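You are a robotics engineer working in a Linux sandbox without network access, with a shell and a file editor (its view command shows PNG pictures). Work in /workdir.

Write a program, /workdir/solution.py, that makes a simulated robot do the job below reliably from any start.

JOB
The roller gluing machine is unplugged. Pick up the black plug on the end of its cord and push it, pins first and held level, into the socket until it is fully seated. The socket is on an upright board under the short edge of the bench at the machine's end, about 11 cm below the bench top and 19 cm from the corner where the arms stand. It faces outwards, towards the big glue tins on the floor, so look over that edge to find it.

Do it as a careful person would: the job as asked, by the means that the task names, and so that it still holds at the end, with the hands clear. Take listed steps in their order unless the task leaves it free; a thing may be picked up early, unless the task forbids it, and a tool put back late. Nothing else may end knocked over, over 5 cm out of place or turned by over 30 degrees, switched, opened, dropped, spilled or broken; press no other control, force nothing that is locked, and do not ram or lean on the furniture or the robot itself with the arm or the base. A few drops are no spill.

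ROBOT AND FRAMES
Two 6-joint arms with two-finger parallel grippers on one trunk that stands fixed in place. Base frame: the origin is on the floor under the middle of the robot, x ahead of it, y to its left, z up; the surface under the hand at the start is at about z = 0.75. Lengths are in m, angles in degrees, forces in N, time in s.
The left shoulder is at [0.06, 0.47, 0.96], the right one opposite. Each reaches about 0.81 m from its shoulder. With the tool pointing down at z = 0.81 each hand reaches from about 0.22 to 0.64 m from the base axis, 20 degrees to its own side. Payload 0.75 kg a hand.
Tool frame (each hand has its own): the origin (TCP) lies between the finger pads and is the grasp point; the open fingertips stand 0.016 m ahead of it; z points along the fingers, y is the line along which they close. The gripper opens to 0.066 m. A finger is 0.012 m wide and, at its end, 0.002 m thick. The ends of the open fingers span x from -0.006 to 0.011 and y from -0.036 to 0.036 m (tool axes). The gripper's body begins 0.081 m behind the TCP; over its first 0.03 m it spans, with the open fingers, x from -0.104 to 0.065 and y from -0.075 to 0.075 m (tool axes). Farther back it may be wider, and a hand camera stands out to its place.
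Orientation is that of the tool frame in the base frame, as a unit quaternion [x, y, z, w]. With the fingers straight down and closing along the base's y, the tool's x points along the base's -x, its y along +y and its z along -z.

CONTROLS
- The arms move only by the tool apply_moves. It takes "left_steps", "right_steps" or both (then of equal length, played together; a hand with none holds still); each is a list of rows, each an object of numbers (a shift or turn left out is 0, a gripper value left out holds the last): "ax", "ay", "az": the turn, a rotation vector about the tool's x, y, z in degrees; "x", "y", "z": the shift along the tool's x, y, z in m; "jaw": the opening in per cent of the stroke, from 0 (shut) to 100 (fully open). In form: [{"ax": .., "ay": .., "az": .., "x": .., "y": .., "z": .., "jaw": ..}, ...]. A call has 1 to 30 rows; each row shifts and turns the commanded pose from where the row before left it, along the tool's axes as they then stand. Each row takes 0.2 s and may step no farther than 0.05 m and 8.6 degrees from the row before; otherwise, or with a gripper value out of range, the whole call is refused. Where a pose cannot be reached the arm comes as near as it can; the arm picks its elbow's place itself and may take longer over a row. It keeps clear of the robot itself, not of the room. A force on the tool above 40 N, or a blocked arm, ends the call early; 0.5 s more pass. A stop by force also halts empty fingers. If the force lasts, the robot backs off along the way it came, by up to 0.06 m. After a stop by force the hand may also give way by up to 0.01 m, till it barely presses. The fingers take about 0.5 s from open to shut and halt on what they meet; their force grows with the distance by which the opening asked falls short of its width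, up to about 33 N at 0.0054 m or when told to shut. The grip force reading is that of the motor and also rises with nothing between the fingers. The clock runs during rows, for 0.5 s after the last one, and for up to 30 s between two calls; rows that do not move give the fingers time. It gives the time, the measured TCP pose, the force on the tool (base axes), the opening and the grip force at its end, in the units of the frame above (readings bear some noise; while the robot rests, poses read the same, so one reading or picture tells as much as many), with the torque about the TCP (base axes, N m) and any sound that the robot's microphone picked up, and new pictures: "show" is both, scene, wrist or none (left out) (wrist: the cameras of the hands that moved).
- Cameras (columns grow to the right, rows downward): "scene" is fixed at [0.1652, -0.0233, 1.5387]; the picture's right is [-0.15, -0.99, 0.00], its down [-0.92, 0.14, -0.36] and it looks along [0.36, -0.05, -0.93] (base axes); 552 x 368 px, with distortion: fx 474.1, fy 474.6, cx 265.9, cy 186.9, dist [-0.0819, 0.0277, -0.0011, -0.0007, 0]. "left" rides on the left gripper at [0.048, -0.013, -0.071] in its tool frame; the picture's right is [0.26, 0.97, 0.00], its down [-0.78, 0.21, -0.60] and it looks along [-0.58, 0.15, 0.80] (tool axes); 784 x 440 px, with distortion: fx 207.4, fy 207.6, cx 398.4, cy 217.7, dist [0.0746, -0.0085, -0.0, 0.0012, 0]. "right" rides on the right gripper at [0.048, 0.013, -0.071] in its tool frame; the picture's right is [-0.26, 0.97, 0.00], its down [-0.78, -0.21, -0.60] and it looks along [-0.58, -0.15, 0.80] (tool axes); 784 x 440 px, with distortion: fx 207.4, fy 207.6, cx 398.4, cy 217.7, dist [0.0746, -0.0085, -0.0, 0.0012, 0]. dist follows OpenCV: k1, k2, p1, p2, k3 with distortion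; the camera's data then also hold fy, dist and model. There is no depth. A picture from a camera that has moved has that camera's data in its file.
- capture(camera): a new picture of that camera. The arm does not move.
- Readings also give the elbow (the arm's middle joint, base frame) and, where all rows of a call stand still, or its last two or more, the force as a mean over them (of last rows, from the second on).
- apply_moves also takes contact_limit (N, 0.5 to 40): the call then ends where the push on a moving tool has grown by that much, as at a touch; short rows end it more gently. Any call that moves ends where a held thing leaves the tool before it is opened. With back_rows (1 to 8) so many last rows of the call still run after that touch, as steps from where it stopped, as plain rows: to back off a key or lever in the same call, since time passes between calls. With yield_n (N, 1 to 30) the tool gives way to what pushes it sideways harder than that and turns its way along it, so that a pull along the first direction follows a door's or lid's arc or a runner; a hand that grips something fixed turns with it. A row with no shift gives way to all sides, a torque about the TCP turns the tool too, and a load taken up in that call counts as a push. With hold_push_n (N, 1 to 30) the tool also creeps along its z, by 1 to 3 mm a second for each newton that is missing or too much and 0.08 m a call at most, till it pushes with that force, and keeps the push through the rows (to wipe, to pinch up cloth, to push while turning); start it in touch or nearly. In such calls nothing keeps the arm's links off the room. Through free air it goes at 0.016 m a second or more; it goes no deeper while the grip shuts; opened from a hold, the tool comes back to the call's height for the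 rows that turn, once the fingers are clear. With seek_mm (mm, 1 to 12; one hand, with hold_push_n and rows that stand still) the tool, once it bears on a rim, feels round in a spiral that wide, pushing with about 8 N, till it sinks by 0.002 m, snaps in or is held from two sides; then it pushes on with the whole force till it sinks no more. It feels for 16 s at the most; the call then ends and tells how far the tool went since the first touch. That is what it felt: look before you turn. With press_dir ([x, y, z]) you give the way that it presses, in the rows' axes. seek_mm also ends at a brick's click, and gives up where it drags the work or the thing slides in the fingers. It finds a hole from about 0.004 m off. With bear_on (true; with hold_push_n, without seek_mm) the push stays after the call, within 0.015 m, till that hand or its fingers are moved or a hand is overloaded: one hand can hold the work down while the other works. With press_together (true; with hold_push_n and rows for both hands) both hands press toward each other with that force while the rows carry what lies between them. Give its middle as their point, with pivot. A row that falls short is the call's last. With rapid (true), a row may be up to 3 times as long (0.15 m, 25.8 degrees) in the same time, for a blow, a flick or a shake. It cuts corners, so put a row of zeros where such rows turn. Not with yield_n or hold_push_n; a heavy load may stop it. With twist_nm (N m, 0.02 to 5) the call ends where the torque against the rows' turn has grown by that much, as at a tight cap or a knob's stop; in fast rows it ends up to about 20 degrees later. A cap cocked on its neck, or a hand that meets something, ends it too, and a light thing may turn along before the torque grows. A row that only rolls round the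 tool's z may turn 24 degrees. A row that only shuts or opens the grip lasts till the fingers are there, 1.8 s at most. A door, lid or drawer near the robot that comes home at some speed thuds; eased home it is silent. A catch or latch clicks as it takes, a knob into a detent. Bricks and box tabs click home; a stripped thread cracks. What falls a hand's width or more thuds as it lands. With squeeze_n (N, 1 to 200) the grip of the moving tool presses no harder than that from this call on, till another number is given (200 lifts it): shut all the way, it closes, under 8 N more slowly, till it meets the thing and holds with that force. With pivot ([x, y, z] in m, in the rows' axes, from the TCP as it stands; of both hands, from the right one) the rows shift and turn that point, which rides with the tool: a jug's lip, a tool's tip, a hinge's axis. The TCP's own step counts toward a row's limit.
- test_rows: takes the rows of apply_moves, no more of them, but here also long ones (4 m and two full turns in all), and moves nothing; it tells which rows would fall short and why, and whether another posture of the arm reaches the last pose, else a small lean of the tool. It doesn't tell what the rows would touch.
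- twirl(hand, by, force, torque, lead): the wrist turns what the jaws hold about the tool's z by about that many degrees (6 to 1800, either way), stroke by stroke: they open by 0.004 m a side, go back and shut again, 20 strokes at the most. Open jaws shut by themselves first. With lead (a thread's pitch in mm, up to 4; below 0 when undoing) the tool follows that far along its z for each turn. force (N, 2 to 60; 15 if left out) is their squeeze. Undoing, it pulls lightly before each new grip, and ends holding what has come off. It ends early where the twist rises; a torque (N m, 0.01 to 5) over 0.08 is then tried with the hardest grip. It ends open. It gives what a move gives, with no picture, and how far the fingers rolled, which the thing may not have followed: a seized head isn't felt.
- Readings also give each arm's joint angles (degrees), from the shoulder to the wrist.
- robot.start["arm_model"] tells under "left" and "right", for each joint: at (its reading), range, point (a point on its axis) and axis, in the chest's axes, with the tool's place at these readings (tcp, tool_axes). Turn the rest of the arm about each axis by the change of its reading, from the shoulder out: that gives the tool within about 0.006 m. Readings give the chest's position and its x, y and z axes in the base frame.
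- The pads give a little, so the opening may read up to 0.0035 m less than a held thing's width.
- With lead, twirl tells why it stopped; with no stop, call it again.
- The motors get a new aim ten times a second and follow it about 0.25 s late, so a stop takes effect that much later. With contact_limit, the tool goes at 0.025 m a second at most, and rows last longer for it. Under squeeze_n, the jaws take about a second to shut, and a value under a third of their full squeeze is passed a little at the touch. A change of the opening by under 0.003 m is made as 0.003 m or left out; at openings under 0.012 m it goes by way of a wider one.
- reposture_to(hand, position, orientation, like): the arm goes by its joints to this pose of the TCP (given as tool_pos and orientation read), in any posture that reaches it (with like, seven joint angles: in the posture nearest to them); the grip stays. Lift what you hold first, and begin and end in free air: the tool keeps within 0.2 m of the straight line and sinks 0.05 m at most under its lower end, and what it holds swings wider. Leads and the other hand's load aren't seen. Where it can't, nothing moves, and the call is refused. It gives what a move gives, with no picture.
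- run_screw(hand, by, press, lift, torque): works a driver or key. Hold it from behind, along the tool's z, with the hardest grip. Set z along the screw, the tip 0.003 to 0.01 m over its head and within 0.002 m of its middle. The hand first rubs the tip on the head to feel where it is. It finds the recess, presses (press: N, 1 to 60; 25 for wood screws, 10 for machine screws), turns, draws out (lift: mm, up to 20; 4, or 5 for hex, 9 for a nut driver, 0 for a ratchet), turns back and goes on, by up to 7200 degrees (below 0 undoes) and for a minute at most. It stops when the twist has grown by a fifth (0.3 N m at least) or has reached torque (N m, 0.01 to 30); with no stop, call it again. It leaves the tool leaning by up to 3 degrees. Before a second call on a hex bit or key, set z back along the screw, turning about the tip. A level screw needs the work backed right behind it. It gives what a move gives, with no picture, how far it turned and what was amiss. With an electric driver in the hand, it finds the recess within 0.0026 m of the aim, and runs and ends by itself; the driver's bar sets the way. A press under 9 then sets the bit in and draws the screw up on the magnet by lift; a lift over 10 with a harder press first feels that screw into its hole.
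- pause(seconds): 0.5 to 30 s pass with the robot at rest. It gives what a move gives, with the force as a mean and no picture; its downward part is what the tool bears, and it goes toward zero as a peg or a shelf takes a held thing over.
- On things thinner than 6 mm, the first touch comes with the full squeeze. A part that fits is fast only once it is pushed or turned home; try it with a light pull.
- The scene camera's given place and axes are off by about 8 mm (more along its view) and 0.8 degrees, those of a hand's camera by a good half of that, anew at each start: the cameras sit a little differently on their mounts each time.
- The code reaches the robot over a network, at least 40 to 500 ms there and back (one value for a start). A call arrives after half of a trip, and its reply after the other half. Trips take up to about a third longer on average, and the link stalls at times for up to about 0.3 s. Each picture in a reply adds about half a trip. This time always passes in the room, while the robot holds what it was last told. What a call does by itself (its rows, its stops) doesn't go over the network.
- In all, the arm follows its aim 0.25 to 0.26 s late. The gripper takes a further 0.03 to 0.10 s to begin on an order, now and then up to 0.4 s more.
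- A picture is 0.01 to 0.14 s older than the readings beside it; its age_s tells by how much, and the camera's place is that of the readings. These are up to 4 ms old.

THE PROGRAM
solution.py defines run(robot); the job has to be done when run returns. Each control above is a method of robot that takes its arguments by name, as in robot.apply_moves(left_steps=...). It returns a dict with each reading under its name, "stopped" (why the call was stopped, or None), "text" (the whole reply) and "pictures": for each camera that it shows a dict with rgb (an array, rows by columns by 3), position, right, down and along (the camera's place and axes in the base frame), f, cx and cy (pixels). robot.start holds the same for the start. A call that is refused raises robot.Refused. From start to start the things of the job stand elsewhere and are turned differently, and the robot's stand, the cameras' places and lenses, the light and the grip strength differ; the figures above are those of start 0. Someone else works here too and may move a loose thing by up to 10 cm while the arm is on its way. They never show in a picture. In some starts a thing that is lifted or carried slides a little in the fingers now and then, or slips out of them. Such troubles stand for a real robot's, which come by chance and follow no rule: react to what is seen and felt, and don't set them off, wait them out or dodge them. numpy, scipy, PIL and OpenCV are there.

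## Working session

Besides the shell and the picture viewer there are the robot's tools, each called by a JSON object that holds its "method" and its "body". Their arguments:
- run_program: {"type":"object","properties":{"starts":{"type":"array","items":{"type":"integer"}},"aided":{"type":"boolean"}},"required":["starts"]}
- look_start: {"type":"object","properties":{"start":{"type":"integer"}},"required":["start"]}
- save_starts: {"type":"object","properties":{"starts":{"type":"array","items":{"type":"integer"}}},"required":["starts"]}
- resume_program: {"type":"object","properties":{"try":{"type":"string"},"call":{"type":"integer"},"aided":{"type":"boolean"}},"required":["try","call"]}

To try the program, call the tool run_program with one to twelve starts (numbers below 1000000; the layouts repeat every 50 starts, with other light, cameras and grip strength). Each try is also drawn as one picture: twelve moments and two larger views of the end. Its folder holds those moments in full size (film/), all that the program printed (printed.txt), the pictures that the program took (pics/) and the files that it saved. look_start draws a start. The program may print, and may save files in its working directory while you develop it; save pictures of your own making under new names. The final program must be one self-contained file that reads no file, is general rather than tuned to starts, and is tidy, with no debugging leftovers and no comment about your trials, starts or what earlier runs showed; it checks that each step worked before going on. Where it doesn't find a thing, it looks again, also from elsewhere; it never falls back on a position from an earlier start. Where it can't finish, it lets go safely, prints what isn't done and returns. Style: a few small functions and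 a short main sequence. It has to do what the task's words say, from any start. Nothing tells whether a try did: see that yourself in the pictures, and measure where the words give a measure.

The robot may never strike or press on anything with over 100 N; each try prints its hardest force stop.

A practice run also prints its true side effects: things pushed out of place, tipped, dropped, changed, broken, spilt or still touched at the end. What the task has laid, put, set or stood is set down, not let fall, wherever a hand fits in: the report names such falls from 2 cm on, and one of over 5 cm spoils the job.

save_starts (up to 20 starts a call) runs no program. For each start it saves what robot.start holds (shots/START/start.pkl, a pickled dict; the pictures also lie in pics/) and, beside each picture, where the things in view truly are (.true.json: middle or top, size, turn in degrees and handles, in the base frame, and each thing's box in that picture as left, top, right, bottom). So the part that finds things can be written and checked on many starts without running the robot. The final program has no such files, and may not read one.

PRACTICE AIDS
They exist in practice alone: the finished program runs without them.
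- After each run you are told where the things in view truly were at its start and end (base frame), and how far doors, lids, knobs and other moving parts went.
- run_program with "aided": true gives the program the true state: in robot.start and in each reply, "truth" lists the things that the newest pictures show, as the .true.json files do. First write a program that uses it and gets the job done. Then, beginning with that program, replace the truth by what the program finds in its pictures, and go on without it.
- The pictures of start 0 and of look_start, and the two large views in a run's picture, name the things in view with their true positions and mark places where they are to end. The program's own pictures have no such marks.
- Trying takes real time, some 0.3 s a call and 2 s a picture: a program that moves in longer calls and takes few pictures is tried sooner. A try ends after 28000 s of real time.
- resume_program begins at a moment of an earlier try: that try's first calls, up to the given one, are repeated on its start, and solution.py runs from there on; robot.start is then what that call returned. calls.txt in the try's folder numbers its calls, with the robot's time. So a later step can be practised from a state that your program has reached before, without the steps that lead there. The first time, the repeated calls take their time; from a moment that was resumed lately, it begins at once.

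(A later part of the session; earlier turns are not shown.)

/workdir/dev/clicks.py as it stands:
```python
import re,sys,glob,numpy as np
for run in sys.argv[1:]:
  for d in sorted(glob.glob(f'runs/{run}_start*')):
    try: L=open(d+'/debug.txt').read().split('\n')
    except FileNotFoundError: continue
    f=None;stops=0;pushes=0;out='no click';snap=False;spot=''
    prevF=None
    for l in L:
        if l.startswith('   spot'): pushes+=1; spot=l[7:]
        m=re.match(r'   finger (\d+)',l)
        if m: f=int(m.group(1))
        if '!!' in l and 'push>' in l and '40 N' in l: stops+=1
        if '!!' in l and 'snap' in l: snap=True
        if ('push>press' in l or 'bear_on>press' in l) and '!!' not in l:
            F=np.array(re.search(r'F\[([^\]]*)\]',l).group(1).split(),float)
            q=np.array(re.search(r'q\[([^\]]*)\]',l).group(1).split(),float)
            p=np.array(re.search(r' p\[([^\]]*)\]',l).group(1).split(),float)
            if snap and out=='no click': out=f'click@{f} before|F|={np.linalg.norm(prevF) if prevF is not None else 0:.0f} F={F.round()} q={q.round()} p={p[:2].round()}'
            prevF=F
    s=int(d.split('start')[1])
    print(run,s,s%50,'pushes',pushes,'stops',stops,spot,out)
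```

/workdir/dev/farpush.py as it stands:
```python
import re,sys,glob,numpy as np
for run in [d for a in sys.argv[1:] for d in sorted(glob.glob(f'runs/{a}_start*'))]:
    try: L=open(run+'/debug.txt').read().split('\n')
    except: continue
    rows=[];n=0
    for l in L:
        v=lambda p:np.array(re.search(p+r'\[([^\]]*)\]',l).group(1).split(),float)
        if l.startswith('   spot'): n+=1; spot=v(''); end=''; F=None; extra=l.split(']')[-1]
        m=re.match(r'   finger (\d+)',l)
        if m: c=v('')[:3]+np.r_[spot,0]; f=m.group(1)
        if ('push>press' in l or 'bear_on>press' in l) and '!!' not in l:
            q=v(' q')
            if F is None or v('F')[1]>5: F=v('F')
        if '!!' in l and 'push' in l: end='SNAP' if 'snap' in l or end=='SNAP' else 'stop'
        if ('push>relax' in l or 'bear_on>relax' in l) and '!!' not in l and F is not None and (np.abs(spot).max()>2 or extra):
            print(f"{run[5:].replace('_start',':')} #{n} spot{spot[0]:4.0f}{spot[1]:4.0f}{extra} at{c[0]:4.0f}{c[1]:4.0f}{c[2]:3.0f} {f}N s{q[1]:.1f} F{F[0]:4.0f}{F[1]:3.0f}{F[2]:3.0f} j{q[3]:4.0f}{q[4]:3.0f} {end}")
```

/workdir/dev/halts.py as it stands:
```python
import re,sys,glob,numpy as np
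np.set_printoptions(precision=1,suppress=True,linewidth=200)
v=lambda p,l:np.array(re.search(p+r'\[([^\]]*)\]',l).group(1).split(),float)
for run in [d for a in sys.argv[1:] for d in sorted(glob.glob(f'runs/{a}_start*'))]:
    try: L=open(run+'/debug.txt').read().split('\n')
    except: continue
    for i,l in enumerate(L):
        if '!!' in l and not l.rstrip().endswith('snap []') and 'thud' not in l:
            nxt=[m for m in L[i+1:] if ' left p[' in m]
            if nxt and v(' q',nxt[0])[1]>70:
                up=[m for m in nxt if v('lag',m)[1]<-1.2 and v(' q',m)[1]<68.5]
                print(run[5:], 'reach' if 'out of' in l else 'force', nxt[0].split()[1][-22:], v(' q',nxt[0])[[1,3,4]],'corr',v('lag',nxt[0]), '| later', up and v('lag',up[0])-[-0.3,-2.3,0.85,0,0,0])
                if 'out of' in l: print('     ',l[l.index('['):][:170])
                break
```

{"method": "run_program", "body": {"starts": [829,879,929,979,809,959,1009,1059]}}

```text
start 829: the program ran to its end; ended at 203 s after 126 calls; force stops 0; side effects: none; picture: runs/090_start829/film.png
truly, at the start (base frame, m): roller gluing machine plug middle [0.557, -0.243, 0.771], turned 115.0 degrees; socket middle [0.53, -0.052, 0.64], turned -180.0 degrees; wooden mallet middle [0.794, -0.366, 0.804], turned 151.0 degrees; white work tray middle [0.665, -0.435, 0.765], turned 90.0 degrees; tangle of rubber bands middle [0.737, -0.254, 0.769], turned 105.0 degrees; tangle of rubber bands middle [0.715, -0.17, 0.769], turned 105.0 degrees; tangle of rubber bands middle [0.759, -0.335, 0.769], turned 105.0 degrees
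truly, at the end (base frame, m): roller gluing machine plug middle [0.53, -0.037, 0.64], turned 0.0 degrees; socket middle [0.53, -0.052, 0.64], turned -180.0 degrees; roller gluing machine cord middle [0.752, -0.038, 0.578]; tangle of rubber bands middle [0.715, -0.17, 0.769], turned 105.0 degrees; tangle of rubber bands middle [0.773, -0.155, 0.769], turned 105.0 degrees; white work tray middle [0.665, -0.435, 0.765], turned 90.0 degrees; tangle of rubber bands middle [0.737, -0.254, 0.769], turned 105.0 degrees; rubber band tin middle [0.766, -0.245, 0.769], turned 105.0 degrees; wooden mallet middle [0.794, -0.366, 0.804], turned 151.0 degrees; tangle of rubber bands middle [0.795, -0.237, 0.769], turned 105.0 degrees; batch card middle [0.652, -0.62, 0.759], turned 99.0 degrees; glued block of batch cards middle [0.648, -0.625, 0.755], turned 92.0 degrees
The plug is seated in the socket.

start 879: the program ran to its end; ended at 236 s after 174 calls; force stops 1, the hardest at 40 N; side effects: none; picture: runs/090_start879/film.png
truly, at the start (base frame, m): roller gluing machine plug middle [0.557, -0.243, 0.771], turned 115.0 degrees; socket middle [0.53, -0.052, 0.64], turned -180.0 degrees; wooden mallet middle [0.794, -0.366, 0.804], turned 151.0 degrees; white work tray middle [0.665, -0.435, 0.765], turned 90.0 degrees; tangle of rubber bands middle [0.715, -0.17, 0.769], turned 105.0 degrees; tangle of rubber bands middle [0.737, -0.254, 0.769], turned 105.0 degrees; tangle of rubber bands middle [0.759, -0.335, 0.769], turned 105.0 degrees; rubber band tin middle [0.766, -0.245, 0.769], turned 105.0 degrees; tangle of rubber bands middle [0.773, -0.155, 0.769], turned 105.0 degrees
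truly, at the end (base frame, m): roller gluing machine plug middle [0.53, -0.037, 0.64], turned 1.0 degrees; socket middle [0.53, -0.052, 0.64], turned -180.0 degrees; roller gluing machine cord middle [0.751, -0.034, 0.58]; tangle of rubber bands middle [0.715, -0.17, 0.769], turned 105.0 degrees; tangle of rubber bands middle [0.773, -0.155, 0.769], turned 105.0 degrees; tangle of rubber bands middle [0.737, -0.254, 0.769], turned 105.0 degrees; white work tray middle [0.665, -0.435, 0.765], turned 90.0 degrees; rubber band tin middle [0.766, -0.245, 0.769], turned 105.0 degrees; wooden mallet middle [0.794, -0.366, 0.804], turned 151.0 degrees; tangle of rubber bands middle [0.795, -0.237, 0.769], turned 105.0 degrees; batch card middle [0.652, -0.62, 0.759], turned 99.0 degrees; glued block of batch cards middle [0.648, -0.625, 0.755], turned 92.0 degrees
The plug is seated in the socket.

start 929: the program ran to its end; ended at 201 s after 136 calls; force stops 1, the hardest at 40 N; side effects: none; picture: runs/090_start929/film.png
truly, at the start (base frame, m): roller gluing machine plug middle [0.557, -0.243, 0.771], turned 115.0 degrees; socket middle [0.53, -0.052, 0.64], turned -180.0 degrees; wooden mallet middle [0.794, -0.366, 0.804], turned 151.0 degrees; white work tray middle [0.665, -0.435, 0.765], turned 90.0 degrees; tangle of rubber bands middle [0.737, -0.254, 0.769], turned 105.0 degrees; tangle of rubber bands middle [0.715, -0.17, 0.769], turned 105.0 degrees; tangle of rubber bands middle [0.759, -0.335, 0.769], turned 105.0 degrees; rubber band tin middle [0.766, -0.245, 0.769], turned 105.0 degrees; tangle of rubber bands middle [0.795, -0.237, 0.769], turned 105.0 degrees; tangle of rubber bands middle [0.773, -0.155,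 0.769], turned 105.0 degrees; tangle of rubber bands middle [0.817, -0.319, 0.769], turned 105.0 degrees; batch card middle [0.652, -0.62, 0.759], turned 99.0 degrees; glue pot lid middle [0.82, -0.459, 0.834], turned 90.0 degrees; glued block of batch cards middle [0.648, -0.625, 0.755], turned 92.0 degrees
truly, at the end (base frame, m): roller gluing machine plug middle [0.53, -0.037, 0.64], turned 1.0 degrees; socket middle [0.53, -0.052, 0.64], turned -180.0 degrees; roller gluing machine cord middle [0.752, -0.038, 0.579]; tangle of rubber bands middle [0.715, -0.17, 0.769], turned 105.0 degrees; tangle of rubber bands middle [0.773, -0.155, 0.769], turned 105.0 degrees; white work tray middle [0.665, -0.435, 0.765], turned 90.0 degrees; tangle of rubber bands middle [0.737, -0.254, 0.769], turned 105.0 degrees; rubber band tin middle [0.766, -0.245, 0.769], turned 105.0 degrees; wooden mallet middle [0.794, -0.366, 0.804], turned 151.0 degrees; batch card middle [0.652, -0.62, 0.759], turned 99.0 degrees; glued block of batch cards middle [0.648, -0.625, 0.755], turned 92.0 degrees; tangle of rubber bands middle [0.795, -0.237, 0.769], turned 105.0 degrees
The plug is seated in the socket.

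start 979: the program ran to its end; ended at 210 s after 128 calls; force stops 1, the hardest at 40 N; side effects: none; picture: runs/090_start979/film.png
truly, at the start (base frame, m): roller gluing machine plug middle [0.557, -0.243, 0.771], turned 115.0 degrees; socket middle [0.53, -0.052, 0.64], turned -180.0 degrees; wooden mallet middle [0.794, -0.366, 0.804], turned 151.0 degrees; white work tray middle [0.665, -0.435, 0.765], turned 90.0 degrees; tangle of rubber bands middle [0.737, -0.254, 0.769], turned 105.0 degrees; tangle of rubber bands middle [0.759, -0.335, 0.769], turned 105.0 degrees; tangle of rubber bands middle [0.715, -0.17, 0.769], turned 105.0 degrees
truly, at the end (base frame, m): roller gluing machine plug middle [0.53, -0.037, 0.64], turned 0.0 degrees; socket middle [0.53, -0.052, 0.64], turned -180.0 degrees; roller gluing machine cord middle [0.752, -0.038, 0.578]; tangle of rubber bands middle [0.715, -0.17, 0.769], turned 105.0 degrees; tangle of rubber bands middle [0.773, -0.155, 0.769], turned 105.0 degrees; tangle of rubber bands middle [0.737, -0.254, 0.769], turned 105.0 degrees; white work tray middle [0.665, -0.435, 0.765], turned 90.0 degrees; rubber band tin middle [0.766, -0.245, 0.769], turned 105.0 degrees; wooden mallet middle [0.794, -0.366, 0.804], turned 151.0 degrees; tangle of rubber bands middle [0.795, -0.237, 0.769], turned 105.0 degrees; batch card middle [0.652, -0.62, 0.759], turned 99.0 degrees; glued block of batch cards middle [0.648, -0.625, 0.755], turned 92.0 degrees
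The plug is seated in the socket.

start 809: the program ran to its end; ended at 207 s after 129 calls; force stops 0; side effects: none; picture: runs/090_start809/film.png
truly, at the start (base frame, m): roller gluing machine plug middle [0.523, -0.136, 0.771], turned -85.0 degrees; socket middle [0.53, -0.052, 0.64], turned -180.0 degrees; wooden mallet middle [0.794, -0.366, 0.804], turned 151.0 degrees; white work tray middle [0.665, -0.435, 0.765], turned 90.0 degrees; tangle of rubber bands middle [0.715, -0.17, 0.769], turned 105.0 degrees; tangle of rubber bands middle [0.737, -0.254, 0.769], turned 105.0 degrees; tangle of rubber bands middle [0.759, -0.335, 0.769], turned 105.0 degrees; rubber band tin middle [0.766, -0.245, 0.769], turned 105.0 degrees; tangle of rubber bands middle [0.773, -0.155, 0.769], turned 105.0 degrees; tangle of rubber bands middle [0.795, -0.237, 0.769], turned 105.0 degrees; roller gluing machine cord middle [0.634, -0.053, 0.658]
truly, at the end (base frame, m): roller gluing machine plug middle [0.53, -0.038, 0.64], turned 1.0 degrees; socket middle [0.53, -0.052, 0.64], turned -180.0 degrees; roller gluing machine cord middle [0.665, -0.025, 0.672]; tangle of rubber bands middle [0.715, -0.17, 0.769], turned 105.0 degrees; tangle of rubber bands middle [0.773, -0.155, 0.769], turned 105.0 degrees; white work tray middle [0.665, -0.435, 0.765], turned 90.0 degrees; rubber band tin middle [0.766, -0.245, 0.769], turned 105.0 degrees; wooden mallet middle [0.794, -0.366, 0.804], turned 151.0 degrees; batch card middle [0.652, -0.62, 0.759], turned 99.0 degrees; glued block of batch cards middle [0.648, -0.625, 0.755], turned 92.0 degrees
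The plug is seated in the socket.

start 959: the program ran to its end; ended at 141 s after 99 calls; force stops 1, the hardest at 40 N; side effects: none; picture: runs/090_start959/film.png
truly, at the start (base frame, m): roller gluing machine plug middle [0.523, -0.136, 0.771], turned -85.0 degrees; socket middle [0.53, -0.052, 0.64], turned -180.0 degrees; wooden mallet middle [0.794, -0.366, 0.804], turned 151.0 degrees; white work tray middle [0.665, -0.435, 0.765], turned 90.0 degrees; tangle of rubber bands middle [0.737, -0.254, 0.769], turned 105.0 degrees; tangle of rubber bands middle [0.715, -0.17, 0.769], turned 105.0 degrees; tangle of rubber bands middle [0.759, -0.335, 0.769], turned 105.0 degrees; rubber band tin middle [0.766, -0.245, 0.769], turned 105.0 degrees; tangle of rubber bands middle [0.795, -0.237, 0.769], turned 105.0 degrees; batch card middle [0.652, -0.62, 0.759], turned 99.0 degrees
truly, at the end (base frame, m): roller gluing machine plug middle [0.53, -0.038, 0.64], turned 1.0 degrees; socket middle [0.53, -0.052, 0.64], turned -180.0 degrees; roller gluing machine cord middle [0.669, -0.029, 0.685]; tangle of rubber bands middle [0.715, -0.17, 0.769], turned 105.0 degrees; white work tray middle [0.665, -0.435, 0.765], turned 90.0 degrees; rubber band tin middle [0.766, -0.245, 0.769], turned 105.0 degrees; wooden mallet middle [0.794, -0.366, 0.804], turned 151.0 degrees; batch card middle [0.652, -0.62, 0.759], turned 99.0 degrees; glued block of batch cards middle [0.648, -0.625, 0.755], turned 92.0 degrees
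The plug is seated in the socket.

start 1009: the program ran to its end; ended at 328 s after 242 calls; force stops 0; side effects: none; picture: runs/090_start1009/film.png
truly, at the start (base frame, m): roller gluing machine plug middle [0.523, -0.136, 0.771], turned -85.0 degrees; socket middle [0.53, -0.052, 0.64], turned -180.0 degrees; wooden mallet middle [0.794, -0.366, 0.804], turned 151.0 degrees; white work tray middle [0.665, -0.435, 0.765], turned 90.0 degrees; tangle of rubber bands middle [0.737, -0.254, 0.769], turned 105.0 degrees; tangle of rubber bands middle [0.759, -0.335, 0.769], turned 105.0 degrees; tangle of rubber bands middle [0.715, -0.17, 0.769], turned 105.0 degrees; rubber band tin middle [0.766, -0.245, 0.769], turned 105.0 degrees; glue pot lid middle [0.82, -0.459, 0.834], turned 90.0 degrees; batch card middle [0.652, -0.62, 0.759], turned 99.0 degrees; tangle of rubber bands middle [0.795, -0.237, 0.769], turned 105.0 degrees; tangle of rubber bands middle [0.817, -0.319, 0.769], turned 105.0 degrees; yellow pull ring middle [0.771, -0.509, 0.752], turned 98.0 degrees; yellow glue pot middle [0.82, -0.459, 0.793], turned 90.0 degrees; tangle of rubber bands middle [0.773, -0.155, 0.769], turned 105.0 degrees
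truly, at the end (base frame, m): roller gluing machine plug middle [0.53, -0.037, 0.64], turned 1.0 degrees; socket middle [0.53, -0.052, 0.64], turned -180.0 degrees; roller gluing machine cord middle [0.661, -0.025, 0.661]; tangle of rubber bands middle [0.715, -0.17, 0.769], turned 105.0 degrees; white work tray middle [0.665, -0.435, 0.765], turned 90.0 degrees; rubber band tin middle [0.766, -0.245, 0.769], turned 105.0 degrees; wooden mallet middle [0.794, -0.366, 0.804], turned 151.0 degrees; batch card middle [0.652, -0.62, 0.759], turned 99.0 degrees; glued block of batch cards middle [0.648, -0.625, 0.755], turned 92.0 degrees
Once more: the plug left the right hand.
Once more: the plug left the right hand.
The plug is seated in the socket.

start 1059: the program ran to its end; ended at 171 s after 108 calls; force stops 1, the hardest at 40 N; side effects: none; picture: runs/090_start1059/film.png
truly, at the start (base frame, m): roller gluing machine plug middle [0.523, -0.135, 0.771], turned -85.0 degrees; socket middle [0.53, -0.052, 0.64], turned -180.0 degrees; wooden mallet middle [0.795, -0.366, 0.804], turned 151.0 degrees; tangle of rubber bands middle [0.715, -0.17, 0.769], turned 105.0 degrees; tangle of rubber bands middle [0.738, -0.253, 0.769], turned 105.0 degrees; roller gluing machine cord middle [0.634, -0.053, 0.658]; white work tray middle [0.665, -0.435, 0.765], turned 90.0 degrees
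truly, at the end (base frame, m): roller gluing machine plug middle [0.53, -0.037, 0.64], turned 2.0 degrees; socket middle [0.53, -0.052, 0.64], turned -180.0 degrees; roller gluing machine cord middle [0.659, -0.031, 0.698]; tangle of rubber bands middle [0.715, -0.17, 0.769], turned 105.0 degrees; tangle of rubber bands middle [0.773, -0.155, 0.769], turned 105.0 degrees; white work tray middle [0.665, -0.435, 0.765], turned 90.0 degrees; rubber band tin middle [0.766, -0.244, 0.769], turned 105.0 degrees; wooden mallet middle [0.795, -0.366, 0.804], turned 151.0 degrees; batch card middle [0.652, -0.62, 0.759], turned 99.0 degrees; glued block of batch cards middle [0.648, -0.625, 0.755], turned 92.0 degrees
The plug is seated in the socket.
```

```bash
cd /workdir && cp -r src src_090; python dev/farpush.py 090; python dev/halts.py 090 | cut -c1-220; grep -h '!!' runs/090_*/debug.txt | cut -c1-140
```

```text
090:1009 #1 spot  -4  -6 at  -2  -9 27 28N s70.7 F   3 31 15 j 126  6 SNAP
090:1059 #1 spot  -4  -6 at  -4  -6 31 24N s70.2 F   0 32 17 j 120  6 stop
090:1059 #2 spot  -4  -8 at  -3  -9 27 26N s70.4 F   4 24 13 j 115  5 SNAP
090:809 #1 spot  -4  -6 at  -2 -11 26 30N s70.6 F   5 32 17 j -64 -4 SNAP
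090:829 #1 spot  -2  -3 at   1  -9 28 30N s69.7 F   3 35 15 j 125  5 
090:829 #2 spot  -4  -5 at  -2  -9 26 30N s69.6 F   4 28 10 j 126  4 
090:829 #3 spot  -4  -5 at  -1 -11 26 28N s69.4 F   2 29 15 j 126  4 SNAP
090:879 #1 spot  -3  -4 at   2 -12 27 30N s69.4 F   2 34 18 j 122  4 stop
090:879 #2 spot  -4  -7 at  -3 -12 25 30N s68.9 F   0 33 15 j 139  4 
090:879 #3 spot  -4  -7 at  -5 -12 24 26N s69.0 F  -1 29 15 j 142  3 SNAP
090:929 #1 spot  -3  -4 at  -0 -11 27 30N s69.4 F   2 34 15 j 133  3 stop
090:929 #2 spot  -4  -6 at  -0 -12 26 30N s69.2 F   1 33 12 j 138  4 
090:929 #3 spot  -4  -6 at  -3 -13 25 30N s69.0 F   0 35 17 j 139  3 
090:929 #4 spot  -4  -7 at  -6 -12 25 17N s68.9 F  -2 24 15 j 142  3 SNAP
090:959 #1 spot  -4  -6 at  -1  -5 29 30N s71.1 F   3 34 19 j 109  7 SNAP
090:979 #1 spot  -2  -3 at   1 -11 27 30N s69.5 F   3 35 15 j 126  3 stop
090:979 #2 spot  -4  -6 at   0 -13 26 30N s69.3 F   4 23  4 j 139  5 
090:979 #3 spot  -4  -7 at  -1 -12 24 22N s69.6 F  -3 28 16 j 147  5 SNAP
090_start1059 force ome>push>bear_on>press [ 70.2 119.7   5.5] corr [-0.  -0.2  0.2  0.8  0.  -0.8] | later [-0.2  0.2 -0.  -0.8 -0.2  0.9]
090_start959 force ome>push>bear_on>relax [ 71.  108.5   6.9] corr [ 0.  -1.   1.5  4.2  0.2 -4.2] | later [-0.3 -0.4  0.7  1.   0.3 -1.3]
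  !! 17 fetch_and_start>fetch>pick_up>go>reach>lead_to>drive stopped in row 3 (right hand): the held thing left the tool; the commanded pose
  !! 45 fetch_and_start>fetch>pick_up>go>reach>lead_to>drive stopped in row 3 (right hand): the held thing left the tool; the commanded pose
  !! 237 press_home>push>bear_on>press>drive None snap []
  !! 88 press_home>push>bear_on>press>drive stopped in row 3 (left hand): the force on the tool passed its limit at 40 N (the readings are f
  !! 103 press_home>push>bear_on>press>drive None snap []
  !! 124 press_home>push>bear_on>press>drive None snap []
  !! 121 press_home>push>bear_on>press>drive None snap []
  !! 135 press_home>push>bear_on>press>drive stopped in row 2 (left hand): the force on the tool passed its limit at 40 N (the readings are 
  !! 169 press_home>push>bear_on>press>drive None snap []
  !! 82 press_home>push>bear_on>press>drive stopped in row 2 (left hand): the force on the tool passed its limit at 40 N (the readings are f
  !! 131 press_home>push>bear_on>press>drive None snap []
  !! 94 press_home>push>bear_on>press>drive None snap []
  !! 95 press_home>push>bear_on>relax>drive stopped in row 2 (left hand): the force on the tool passed its limit at 40 N (the readings are f
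  !! 90 press_home>push>bear_on>press>drive stopped in row 2 (left hand): the force on the tool passed its limit at 40 N (the readings are f
  !! 123 press_home>push>bear_on>press>drive None snap []
```

{"method": "run_program", "body": {"starts": [1100,1101,1102,1103,1104,1105,1106,1107,1108,1110,1111,1112]}}

```text
start 1100: the program ran to its end; ended at 159 s after 85 calls; force stops 0; side effects: none; picture: runs/091_start1100/film.png
truly, at the start (base frame, m): roller gluing machine plug middle [0.467, -0.085, 0.77], turned -4.0 degrees; socket middle [0.53, -0.002, 0.64], turned -180.0 degrees; wooden mallet middle [0.794, -0.316, 0.804], turned 151.0 degrees
truly, at the end (base frame, m): roller gluing machine plug middle [0.53, 0.012, 0.64], turned 1.0 degrees; socket middle [0.53, -0.002, 0.64], turned -180.0 degrees; roller gluing machine cord middle [0.73, 0.003, 0.568]; tangle of rubber bands middle [0.715, -0.12, 0.769], turned 105.0 degrees; tangle of rubber bands middle [0.773, -0.105, 0.769], turned 105.0 degrees; tangle of rubber bands middle [0.737, -0.204, 0.769], turned 105.0 degrees; white work tray middle [0.665, -0.385, 0.765], turned 90.0 degrees; batch card middle [0.652, -0.57, 0.759], turned 99.0 degrees; glued block of batch cards middle [0.648, -0.575, 0.755], turned 92.0 degrees; rubber band tin middle [0.766, -0.195, 0.769], turned 105.0 degrees; tangle of rubber bands middle [0.795, -0.187, 0.769], turned 105.0 degrees; wooden mallet middle [0.794, -0.316, 0.804], turned 151.0 degrees
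The plug is seated in the socket.

start 1101: the program ran to its end; ended at 184 s after 114 calls; force stops 0; side effects: none; picture: runs/091_start1101/film.png
truly, at the start (base frame, m): roller gluing machine plug middle [0.493, -0.085, 0.771], turned -123.0 degrees; socket middle [0.48, -0.002, 0.64], turned -180.0 degrees; wooden mallet middle [0.744, -0.316, 0.804], turned 151.0 degrees; tangle of rubber bands middle [0.665, -0.12, 0.769], turned 105.0 degrees; tangle of rubber bands middle [0.687, -0.204, 0.769], turned 105.0 degrees; white work tray middle [0.615, -0.385, 0.765], turned 90.0 degrees; rubber band tin middle [0.716, -0.195, 0.769], turned 105.0 degrees; tangle of rubber bands middle [0.723, -0.105, 0.769], turned 105.0 degrees; tangle of rubber bands middle [0.745, -0.187, 0.769], turned 105.0 degrees
truly, at the end (base frame, m): roller gluing machine plug middle [0.48, 0.012, 0.64], turned 0.0 degrees; socket middle [0.48, -0.002, 0.64], turned -180.0 degrees; roller gluing machine cord middle [0.657, 0.014, 0.629]; tangle of rubber bands middle [0.665, -0.12, 0.769], turned 105.0 degrees; tangle of rubber bands middle [0.723, -0.105, 0.769], turned 105.0 degrees; white work tray middle [0.615, -0.385, 0.765], turned 90.0 degrees; batch card middle [0.602, -0.57, 0.759], turned 99.0 degrees; glued block of batch cards middle [0.598, -0.575, 0.755], turned 92.0 degrees; tangle of rubber bands middle [0.687, -0.204, 0.769], turned 105.0 degrees; wooden mallet middle [0.744, -0.316, 0.804], turned 151.0 degrees; rubber band tin middle [0.716, -0.195, 0.769], turned 105.0 degrees; rubber stamp middle [0.595, -0.7, 0.79], turned 90.0 degrees; tangle of rubber bands middle [0.745, -0.187, 0.769], turned 105.0 degrees
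Once more: the plug had to be put within better reach.
The plug is seated in the socket.

start 1102: the program ran to its end; ended at 152 s after 80 calls; force stops 0; side effects: none; picture: runs/091_start1102/film.png
truly, at the start (base frame, m): roller gluing machine plug middle [0.475, -0.037, 0.771], turned 89.0 degrees; socket middle [0.43, 0.048, 0.64], turned -180.0 degrees; wooden mallet middle [0.694, -0.266, 0.804], turned 151.0 degrees; tangle of rubber bands middle [0.615, -0.07, 0.769], turned 105.0 degrees; tangle of rubber bands middle [0.637, -0.154, 0.769], turned 105.0 degrees; white work tray middle [0.565, -0.335, 0.765], turned 90.0 degrees; rubber band tin middle [0.666, -0.145, 0.769], turned 105.0 degrees; tangle of rubber bands middle [0.659, -0.235, 0.769], turned 105.0 degrees; tangle of rubber bands middle [0.673, -0.055, 0.769], turned 105.0 degrees; tangle of rubber bands middle [0.695, -0.137, 0.769], turned 105.0 degrees
truly, at the end (base frame, m): roller gluing machine plug middle [0.43, 0.062, 0.64], turned -1.0 degrees; socket middle [0.43, 0.048, 0.64], turned -180.0 degrees; tangle of rubber bands middle [0.615, -0.07, 0.769], turned 105.0 degrees; batch card middle [0.552, -0.52, 0.759], turned 99.0 degrees; glued block of batch cards middle [0.548, -0.525, 0.755], turned 92.0 degrees; roller gluing machine cord middle [0.658, 0.04, 0.576]; white work tray middle [0.565, -0.335, 0.765], turned 90.0 degrees; tangle of rubber bands middle [0.673, -0.055, 0.769], turned 105.0 degrees; rubber stamp middle [0.545, -0.65, 0.79], turned 90.0 degrees; wooden mallet middle [0.694, -0.266, 0.804], turned 151.0 degrees; tangle of rubber bands middle [0.637, -0.154, 0.769], turned 105.0 degrees; rubber band tin middle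 [0.666, -0.145, 0.769], turned 105.0 degrees; yellow pull ring middle [0.671, -0.409, 0.752], turned 98.0 degrees; glue pot lid middle [0.72, -0.359, 0.834], turned 90.0 degrees; tally sheet middle [0.687, -0.507, 0.764], its own corners [[0.772, -0.577, 0.763], [0.781, -0.45, 0.764], [0.602, -0.437, 0.764], [0.593, -0.565, 0.763]], 100% lying open; tangle of rubber bands middle [0.695, -0.137, 0.769], turned 105.0 degrees
The plug is seated in the socket.

start 1103: the program ran to its end; ended at 112 s after 64 calls; force stops 0; side effects: none; picture: runs/091_start1103/film.png
truly, at the start (base frame, m): roller gluing machine plug middle [0.443, -0.06, 0.766], turned -55.0 degrees; socket middle [0.48, -0.002, 0.64], turned -180.0 degrees; roller gluing machine cord middle [0.576, 0.002, 0.661]; wooden mallet middle [0.744, -0.316, 0.804], turned 151.0 degrees; tangle of rubber bands middle [0.665, -0.12, 0.769], turned 105.0 degrees; tangle of rubber bands middle [0.687, -0.204, 0.769], turned 105.0 degrees
truly, at the end (base frame, m): roller gluing machine plug middle [0.48, 0.012, 0.64], turned -1.0 degrees; socket middle [0.48, -0.002, 0.64], turned -180.0 degrees; roller gluing machine cord middle [0.601, 0.007, 0.578]; white work tray middle [0.615, -0.385, 0.765], turned 90.0 degrees; batch card middle [0.602, -0.57, 0.759], turned 99.0 degrees; glued block of batch cards middle [0.598, -0.575, 0.755], turned 92.0 degrees; wooden mallet middle [0.744, -0.316, 0.804], turned 151.0 degrees; rubber band tin middle [0.716, -0.195, 0.769], turned 105.0 degrees; rubber stamp middle [0.595, -0.7, 0.79], turned 90.0 degrees
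The plug is seated in the socket.

start 1104: the program ran to its end; ended at 131 s after 92 calls; force stops 1, the hardest at 40 N; side effects: none; picture: runs/091_start1104/film.png
truly, at the start (base frame, m): roller gluing machine plug middle [0.511, -0.056, 0.771], turned -125.0 degrees; socket middle [0.48, 0.048, 0.64], turned -180.0 degrees; wooden mallet middle [0.744, -0.266, 0.804], turned 151.0 degrees; tangle of rubber bands middle [0.665, -0.07, 0.769], turned 105.0 degrees; white work tray middle [0.615, -0.335, 0.765], turned 90.0 degrees; tangle of rubber bands middle [0.687, -0.154, 0.769], turned 105.0 degrees
truly, at the end (base frame, m): roller gluing machine plug middle [0.48, 0.062, 0.64], turned 0.0 degrees; socket middle [0.48, 0.048, 0.64], turned -180.0 degrees; roller gluing machine cord middle [0.669, 0.061, 0.623]; tangle of rubber bands middle [0.665, -0.07, 0.769], turned 105.0 degrees; tangle of rubber bands middle [0.723, -0.055, 0.769], turned 105.0 degrees; batch card middle [0.602, -0.52, 0.759], turned 99.0 degrees; glued block of batch cards middle [0.598, -0.525, 0.755], turned 92.0 degrees; white work tray middle [0.615, -0.335, 0.765], turned 90.0 degrees; rubber stamp middle [0.595, -0.65, 0.79], turned 90.0 degrees; tangle of rubber bands middle [0.687, -0.154, 0.769], turned 105.0 degrees; rubber band tin middle [0.716, -0.145, 0.769], turned 105.0 degrees; wooden mallet middle [0.744, -0.266, 0.804], turned 151.0 degrees
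The plug is seated in the socket.

start 1105: the program ran to its end; ended at 138 s after 80 calls; force stops 0; side effects: none; picture: runs/091_start1105/film.png
truly, at the start (base frame, m): roller gluing machine plug middle [0.492, -0.132, 0.771], turned 168.0 degrees; socket middle [0.48, -0.002, 0.64], turned -180.0 degrees; wooden mallet middle [0.744, -0.316, 0.804], turned 151.0 degrees
truly, at the end (base frame, m): roller gluing machine plug middle [0.48, 0.013, 0.64], turned -1.0 degrees; socket middle [0.48, -0.002, 0.64], turned -180.0 degrees; tangle of rubber bands middle [0.665, -0.12, 0.769], turned 105.0 degrees; roller gluing machine cord middle [0.701, -0.006, 0.573]; tangle of rubber bands middle [0.723, -0.105, 0.769], turned 105.0 degrees; white work tray middle [0.615, -0.385, 0.765], turned 90.0 degrees; batch card middle [0.602, -0.57, 0.759], turned 99.0 degrees; glued block of batch cards middle [0.598, -0.575, 0.755], turned 92.0 degrees; tangle of rubber bands middle [0.687, -0.204, 0.769], turned 105.0 degrees; wooden mallet middle [0.744, -0.316, 0.804], turned 151.0 degrees; rubber band tin middle [0.716, -0.195, 0.769], turned 105.0 degrees; rubber stamp middle [0.595, -0.7, 0.79], turned 90.0 degrees; tangle of rubber bands middle [0.745, -0.187, 0.769], turned 105.0 degrees
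The plug is seated in the socket.

start 1106: the program ran to its end; ended at 130 s after 85 calls; force stops 0; side effects: none; picture: runs/091_start1106/film.png
truly, at the start (base frame, m): roller gluing machine plug middle [0.482, -0.089, 0.771], turned 101.0 degrees; socket middle [0.48, -0.002, 0.64], turned -180.0 degrees; wooden mallet middle [0.744, -0.316, 0.804], turned 151.0 degrees; tangle of rubber bands middle [0.665, -0.12, 0.769], turned 105.0 degrees; tangle of rubber bands middle [0.687, -0.204, 0.769], turned 105.0 degrees; white work tray middle [0.615, -0.385, 0.765], turned 90.0 degrees; rubber band tin middle [0.716, -0.195, 0.769], turned 105.0 degrees; tangle of rubber bands middle [0.723, -0.105, 0.769], turned 105.0 degrees; tangle of rubber bands middle [0.745, -0.187, 0.769], turned 105.0 degrees
truly, at the end (base frame, m): roller gluing machine plug middle [0.48, 0.012, 0.64], turned 0.0 degrees; socket middle [0.48, -0.002, 0.64], turned -180.0 degrees; tangle of rubber bands middle [0.665, -0.12, 0.769], turned 105.0 degrees; roller gluing machine cord middle [0.706, -0.012, 0.574]; tangle of rubber bands middle [0.723, -0.105, 0.769], turned 105.0 degrees; white work tray middle [0.615, -0.385, 0.765], turned 90.0 degrees; batch card middle [0.602, -0.57, 0.759], turned 99.0 degrees; glued block of batch cards middle [0.598, -0.575, 0.755], turned 92.0 degrees; tangle of rubber bands middle [0.687, -0.204, 0.769], turned 105.0 degrees; wooden mallet middle [0.744, -0.316, 0.804], turned 151.0 degrees; rubber band tin middle [0.716, -0.195, 0.769], turned 105.0 degrees; rubber stamp middle [0.595, -0.7, 0.79], turned 90.0 degrees; tangle of rubber bands middle [0.745, -0.187, 0.769], turned 105.0 degrees
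The plug is seated in the socket.

start 1107: the program ran to its end; ended at 129 s after 82 calls; force stops 0; side effects: none; picture: runs/091_start1107/film.png
truly, at the start (base frame, m): roller gluing machine plug middle [0.447, -0.17, 0.771], turned 151.0 degrees; socket middle [0.43, -0.002, 0.64], turned -180.0 degrees; wooden mallet middle [0.694, -0.316, 0.804], turned 151.0 degrees; white work tray middle [0.565, -0.385, 0.765], turned 90.0 degrees; tangle of rubber bands middle [0.637, -0.204, 0.769], turned 105.0 degrees; tangle of rubber bands middle [0.659, -0.285, 0.769], turned 105.0 degrees; tangle of rubber bands middle [0.615, -0.12, 0.769], turned 105.0 degrees; rubber band tin middle [0.666, -0.195, 0.769], turned 105.0 degrees; glue pot lid middle [0.72, -0.409, 0.834], turned 90.0 degrees; tangle of rubber bands middle [0.695, -0.187, 0.769], turned 105.0 degrees; tangle of rubber bands middle [0.717, -0.269, 0.769], turned 105.0 degrees; tangle of rubber bands middle [0.673, -0.105, 0.769], turned 105.0 degrees; yellow glue pot middle [0.72, -0.409, 0.793], turned 90.0 degrees; yellow pull ring middle [0.671, -0.459, 0.752], turned 98.0 degrees; batch card middle [0.552, -0.57, 0.759], turned 99.0 degrees; glued block of batch cards middle [0.548, -0.575, 0.755], turned 92.0 degrees
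truly, at the end (base frame, m): roller gluing machine plug middle [0.43, 0.012, 0.64], turned -1.0 degrees; socket middle [0.43, -0.002, 0.64], turned -180.0 degrees; tangle of rubber bands middle [0.615, -0.12, 0.769], turned 105.0 degrees; roller gluing machine cord middle [0.653, 0.0, 0.574]; white work tray middle [0.565, -0.385, 0.765], turned 90.0 degrees; batch card middle [0.552, -0.57, 0.759], turned 99.0 degrees; glued block of batch cards middle [0.548, -0.575, 0.755], turned 92.0 degrees; tangle of rubber bands middle [0.673, -0.105, 0.769], turned 105.0 degrees; wooden mallet middle [0.694, -0.316, 0.804], turned 151.0 degrees; tangle of rubber bands middle [0.637, -0.204, 0.769], turned 105.0 degrees; rubber band tin middle [0.666, -0.195, 0.769], turned 105.0 degrees; yellow pull ring middle [0.671, -0.459, 0.752], turned 98.0 degrees; glue pot lid middle [0.72, -0.409, 0.834], turned 90.0 degrees; tangle of rubber bands middle [0.659, -0.285, 0.769], turned 105.0 degrees; tangle of rubber bands middle [0.695, -0.187, 0.769], turned 105.0 degrees; tally sheet middle [0.687, -0.557, 0.764], its own corners [[0.772, -0.627, 0.763], [0.781, -0.5, 0.764], [0.602, -0.487, 0.764], [0.593, -0.615, 0.763]], 100% lying open
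The plug is seated in the socket.

start 1108: the program ran to its end; ended at 129 s after 88 calls; force stops 0; side effects: none; picture: runs/091_start1108/film.png
truly, at the start (base frame, m): roller gluing machine plug middle [0.396, -0.041, 0.766], turned -54.0 degrees; socket middle [0.48, -0.002, 0.64], turned -180.0 degrees; wooden mallet middle [0.745, -0.316, 0.804], turned 151.0 degrees; roller gluing machine cord middle [0.558, 0.003, 0.661]; white work tray middle [0.615, -0.385, 0.765], turned 90.0 degrees; tangle of rubber bands middle [0.665, -0.12, 0.769], turned 105.0 degrees; tangle of rubber bands middle [0.687, -0.203, 0.769], turned 105.0 degrees; tangle of rubber bands middle [0.709, -0.284, 0.769], turned 105.0 degrees; rubber band tin middle [0.716, -0.194, 0.769], turned 105.0 degrees; tangle of rubber bands middle [0.723, -0.105, 0.769], turned 105.0 degrees; tangle of rubber bands middle [0.745, -0.187, 0.769], turned 105.0 degrees
truly, at the end (base frame, m): roller gluing machine plug middle [0.48, 0.012, 0.64], turned 1.0 degrees; socket middle [0.48, -0.002, 0.64], turned -180.0 degrees; roller gluing machine cord middle [0.6, 0.001, 0.577]; tangle of rubber bands middle [0.665, -0.12, 0.769], turned 105.0 degrees; tangle of rubber bands middle [0.723, -0.105, 0.769], turned 105.0 degrees; white work tray middle [0.615, -0.385, 0.765], turned 90.0 degrees; batch card middle [0.602, -0.57, 0.759], turned 99.0 degrees; glued block of batch cards middle [0.598, -0.575, 0.755], turned 92.0 degrees; wooden mallet middle [0.745, -0.316, 0.804], turned 151.0 degrees; tangle of rubber bands middle [0.687, -0.203, 0.769], turned 105.0 degrees; rubber band tin middle [0.716, -0.194, 0.769], turned 105.0 degrees; rubber stamp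 middle [0.595, -0.7, 0.79], turned 90.0 degrees; tangle of rubber bands middle [0.745, -0.187, 0.769], turned 105.0 degrees
The plug is seated in the socket.

start 1110: the program ran to its end; ended at 135 s after 80 calls; force stops 0; side effects: none; picture: runs/091_start1110/film.png
truly, at the start (base frame, m): roller gluing machine plug middle [0.326, -0.178, 0.769], turned 14.0 degrees; socket middle [0.43, -0.052, 0.64], turned -180.0 degrees; wooden mallet middle [0.694, -0.366, 0.804], turned 151.0 degrees; white work tray middle [0.565, -0.435, 0.765], turned 90.0 degrees; tangle of rubber bands middle [0.637, -0.254, 0.769], turned 105.0 degrees; tangle of rubber bands middle [0.659, -0.335, 0.769], turned 105.0 degrees; tangle of rubber bands middle [0.615, -0.17, 0.769], turned 105.0 degrees; rubber band tin middle [0.666, -0.245, 0.769], turned 105.0 degrees; tangle of rubber bands middle [0.695, -0.237, 0.769], turned 105.0 degrees; glue pot lid middle [0.72, -0.459, 0.834], turned 90.0 degrees; tangle of rubber bands middle [0.717, -0.319, 0.769], turned 105.0 degrees; tangle of rubber bands middle [0.673, -0.155, 0.769], turned 105.0 degrees; yellow glue pot middle [0.72, -0.459, 0.793], turned 90.0 degrees; yellow pull ring middle [0.671, -0.509, 0.752], turned 98.0 degrees; roller gluing machine cord middle [0.565, -0.078, 0.694]; leather strip middle [0.768, -0.252, 0.751], turned 110.0 degrees
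truly, at the end (base frame, m): roller gluing machine plug middle [0.43, -0.038, 0.64], turned -1.0 degrees; socket middle [0.43, -0.052, 0.64], turned -180.0 degrees; roller gluing machine cord middle [0.645, -0.046, 0.57]; tangle of rubber bands middle [0.615, -0.17, 0.769], turned 105.0 degrees; white work tray middle [0.565, -0.435, 0.765], turned 90.0 degrees; tangle of rubber bands middle [0.673, -0.155, 0.769], turned 105.0 degrees; wooden mallet middle [0.694, -0.366, 0.804], turned 151.0 degrees; batch card middle [0.552, -0.62, 0.759], turned 99.0 degrees; glued block of batch cards middle [0.548, -0.625, 0.755], turned 92.0 degrees; tangle of rubber bands middle [0.637, -0.254, 0.769], turned 105.0 degrees; rubber band tin middle [0.666, -0.245, 0.769], turned 105.0 degrees; tangle of rubber bands middle [0.659, -0.335, 0.769], turned 105.0 degrees; glue pot lid middle [0.72, -0.459, 0.834], turned 90.0 degrees; yellow pull ring middle [0.671, -0.509, 0.752], turned 98.0 degrees; rubber stamp middle [0.545, -0.75, 0.79], turned 90.0 degrees; tangle of rubber bands middle [0.695, -0.237, 0.769], turned 105.0 degrees
The plug is seated in the socket.

start 1111: the program ran to its end; ended at 141 s after 77 calls; force stops 0; side effects: none; picture: runs/091_start1111/film.png
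truly, at the start (base frame, m): roller gluing machine plug middle [0.457, -0.192, 0.77], turned 68.0 degrees; socket middle [0.43, -0.052, 0.64], turned -180.0 degrees; wooden mallet middle [0.694, -0.366, 0.804], turned 151.0 degrees; tangle of rubber bands middle [0.615, -0.17, 0.769], turned 105.0 degrees; tangle of rubber bands middle [0.637, -0.254, 0.769], turned 105.0 degrees; white work tray middle [0.565, -0.435, 0.765], turned 90.0 degrees; tangle of rubber bands middle [0.659, -0.335, 0.769], turned 105.0 degrees; rubber band tin middle [0.666, -0.245, 0.769], turned 105.0 degrees; tangle of rubber bands middle [0.695, -0.237, 0.769], turned 105.0 degrees; tangle of rubber bands middle [0.673, -0.155, 0.769], turned 105.0 degrees; tangle of rubber bands middle [0.717, -0.319, 0.769], turned 105.0 degrees; glue pot lid middle [0.72, -0.459, 0.834], turned 90.0 degrees
truly, at the end (base frame, m): roller gluing machine plug middle [0.43, -0.037, 0.64], turned -1.0 degrees; socket middle [0.43, -0.052, 0.64], turned -180.0 degrees; tangle of rubber bands middle [0.615, -0.17, 0.769], turned 105.0 degrees; roller gluing machine cord middle [0.66, -0.041, 0.584]; white work tray middle [0.565, -0.435, 0.765], turned 90.0 degrees; wooden mallet middle [0.694, -0.366, 0.804], turned 151.0 degrees; tangle of rubber bands middle [0.673, -0.155, 0.769], turned 105.0 degrees; batch card middle [0.552, -0.62, 0.759], turned 99.0 degrees; glued block of batch cards middle [0.548, -0.625, 0.755], turned 92.0 degrees; tangle of rubber bands middle [0.637, -0.254, 0.769], turned 105.0 degrees; tangle of rubber bands middle [0.659, -0.335, 0.769], turned 105.0 degrees; rubber band tin middle [0.666, -0.245, 0.769], turned 105.0 degrees; glue pot lid middle [0.72, -0.459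, 0.834], turned 90.0 degrees; yellow pull ring middle [0.671, -0.509, 0.752], turned 98.0 degrees; rubber stamp middle [0.545, -0.75, 0.79], turned 90.0 degrees; tangle of rubber bands middle [0.695, -0.237, 0.769], turned 105.0 degrees
The plug is seated in the socket.

start 1112: the program ran to its end; ended at 144 s after 90 calls; force stops 0; side effects: none; picture: runs/091_start1112/film.png
truly, at the start (base frame, m): roller gluing machine plug middle [0.452, -0.167, 0.771], turned 116.0 degrees; socket middle [0.43, -0.002, 0.64], turned -180.0 degrees; wooden mallet middle [0.695, -0.316, 0.804], turned 151.0 degrees; tangle of rubber bands middle [0.615, -0.12, 0.769], turned 105.0 degrees; white work tray middle [0.565, -0.385, 0.765], turned 90.0 degrees; tangle of rubber bands middle [0.637, -0.203, 0.769], turned 105.0 degrees; tangle of rubber bands middle [0.659, -0.284, 0.769], turned 105.0 degrees; rubber band tin middle [0.666, -0.194, 0.769], turned 105.0 degrees; tangle of rubber bands middle [0.673, -0.105, 0.769], turned 105.0 degrees; tangle of rubber bands middle [0.695, -0.187, 0.769], turned 105.0 degrees; tangle of rubber bands middle [0.717, -0.269, 0.769], turned 105.0 degrees; glue pot lid middle [0.72, -0.408, 0.834], turned 90.0 degrees
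truly, at the end (base frame, m): roller gluing machine plug middle [0.43, 0.012, 0.64], turned -1.0 degrees; socket middle [0.43, -0.002, 0.64], turned -180.0 degrees; roller gluing machine cord middle [0.656, 0.01, 0.58]; tangle of rubber bands middle [0.615, -0.12, 0.769], turned 105.0 degrees; white work tray middle [0.565, -0.385, 0.765], turned 90.0 degrees; batch card middle [0.552, -0.57, 0.759], turned 99.0 degrees; glued block of batch cards middle [0.548, -0.575, 0.755], turned 92.0 degrees; tangle of rubber bands middle [0.673, -0.105, 0.769], turned 105.0 degrees; wooden mallet middle [0.695, -0.316, 0.804], turned 151.0 degrees; rubber stamp middle [0.545, -0.7, 0.79], turned 90.0 degrees; tangle of rubber bands middle [0.637, -0.203, 0.769], turned 105.0 degrees; rubber band tin middle [0.666, -0.194, 0.769], turned 105.0 degrees; yellow pull ring middle [0.672, -0.459, 0.752], turned 98.0 degrees; glue pot lid middle [0.72, -0.408, 0.834], turned 90.0 degrees; tangle of rubber bands middle [0.695, -0.187, 0.769], turned 105.0 degrees; tangle of rubber bands middle [0.659, -0.284, 0.769], turned 105.0 degrees
The plug is seated in the socket.
```

```bash
cd /workdir && python dev/clicks.py 091 | cut -c1-200; grep -h '!!' runs/091_*/debug.txt | grep -v snap | cut -c1-160
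```

```text
091 1100 0 pushes 1 stops 0  [-0.  0.] click@20 before|F|=27 F=[-3. 22. 14.] q=[  39.   66.   72.   82.   12. -123.] p=[516.  44.]
091 1101 1 pushes 1 stops 0  [-0.  0.] click@20 before|F|=32 F=[-6. 28. 14.] q=[  42.   62.   82.  108.   13. -144.] p=[475.  38.]
091 1102 2 pushes 1 stops 0  [ 0. -0.] click@20 before|F|=30 F=[-8. 27. 11.] q=[  39.   55.  101.  138.   20. -173.] p=[437. 106.]
091 1103 3 pushes 1 stops 0  [-0. -0.] click@20 before|F|=31 F=[-8. 32. 13.] q=[  41.   62.   82.  115.   14. -150.] p=[482.  42.]
091 1104 4 pushes 1 stops 0  [-0. -0.] click@20 before|F|=33 F=[-8. 29. 13.] q=[  37.   59.   93.  125.   18. -167.] p=[471.  95.]
091 1105 5 pushes 1 stops 0  [-0. -0.] click@20 before|F|=29 F=[-5. 26.  9.] q=[  40.   62.   80.  107.   15. -138.] p=[494.  43.]
091 1106 6 pushes 1 stops 0  [-0. -0.] click@20 before|F|=31 F=[-5. 26. 13.] q=[  41.   62.   82.  106.   14. -142.] p=[479.  42.]
091 1107 7 pushes 1 stops 0  [-0. -0.] click@20 before|F|=36 F=[-6. 31. 12.] q=[  46.   58.   91.  134.   15. -164.] p=[429.  32.]
091 1108 8 pushes 1 stops 0  [-0. -0.] click@20 before|F|=32 F=[-5. 29. 15.] q=[  42.   62.   81.  101.   13. -143.] p=[469.  40.]
091 1110 10 pushes 1 stops 0  [-0.  0.] click@20 before|F|=31 F=[-3. 34. 16.] q=[  49.   62.   82.  131.    8. -156.] p=[440.  -1.]
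091 1111 11 pushes 1 stops 0  [-0. -0.] click@17 before|F|=28 F=[-5. 29. 16.] q=[  50.   62.   81.  121.   10. -151.] p=[430. -13.]
091 1112 12 pushes 1 stops 0  [-0. -0.] click@20 before|F|=34 F=[-6. 31. 14.] q=[  46.   58.   92.  138.   13. -170.] p=[426.  42.]
  !! 19 fetch_and_start>fetch>pick_up>carry_low>reach>lead_to>drive stopped in row 1 (right hand): the force on the tool passed its limit at 40 N (the readings 
```

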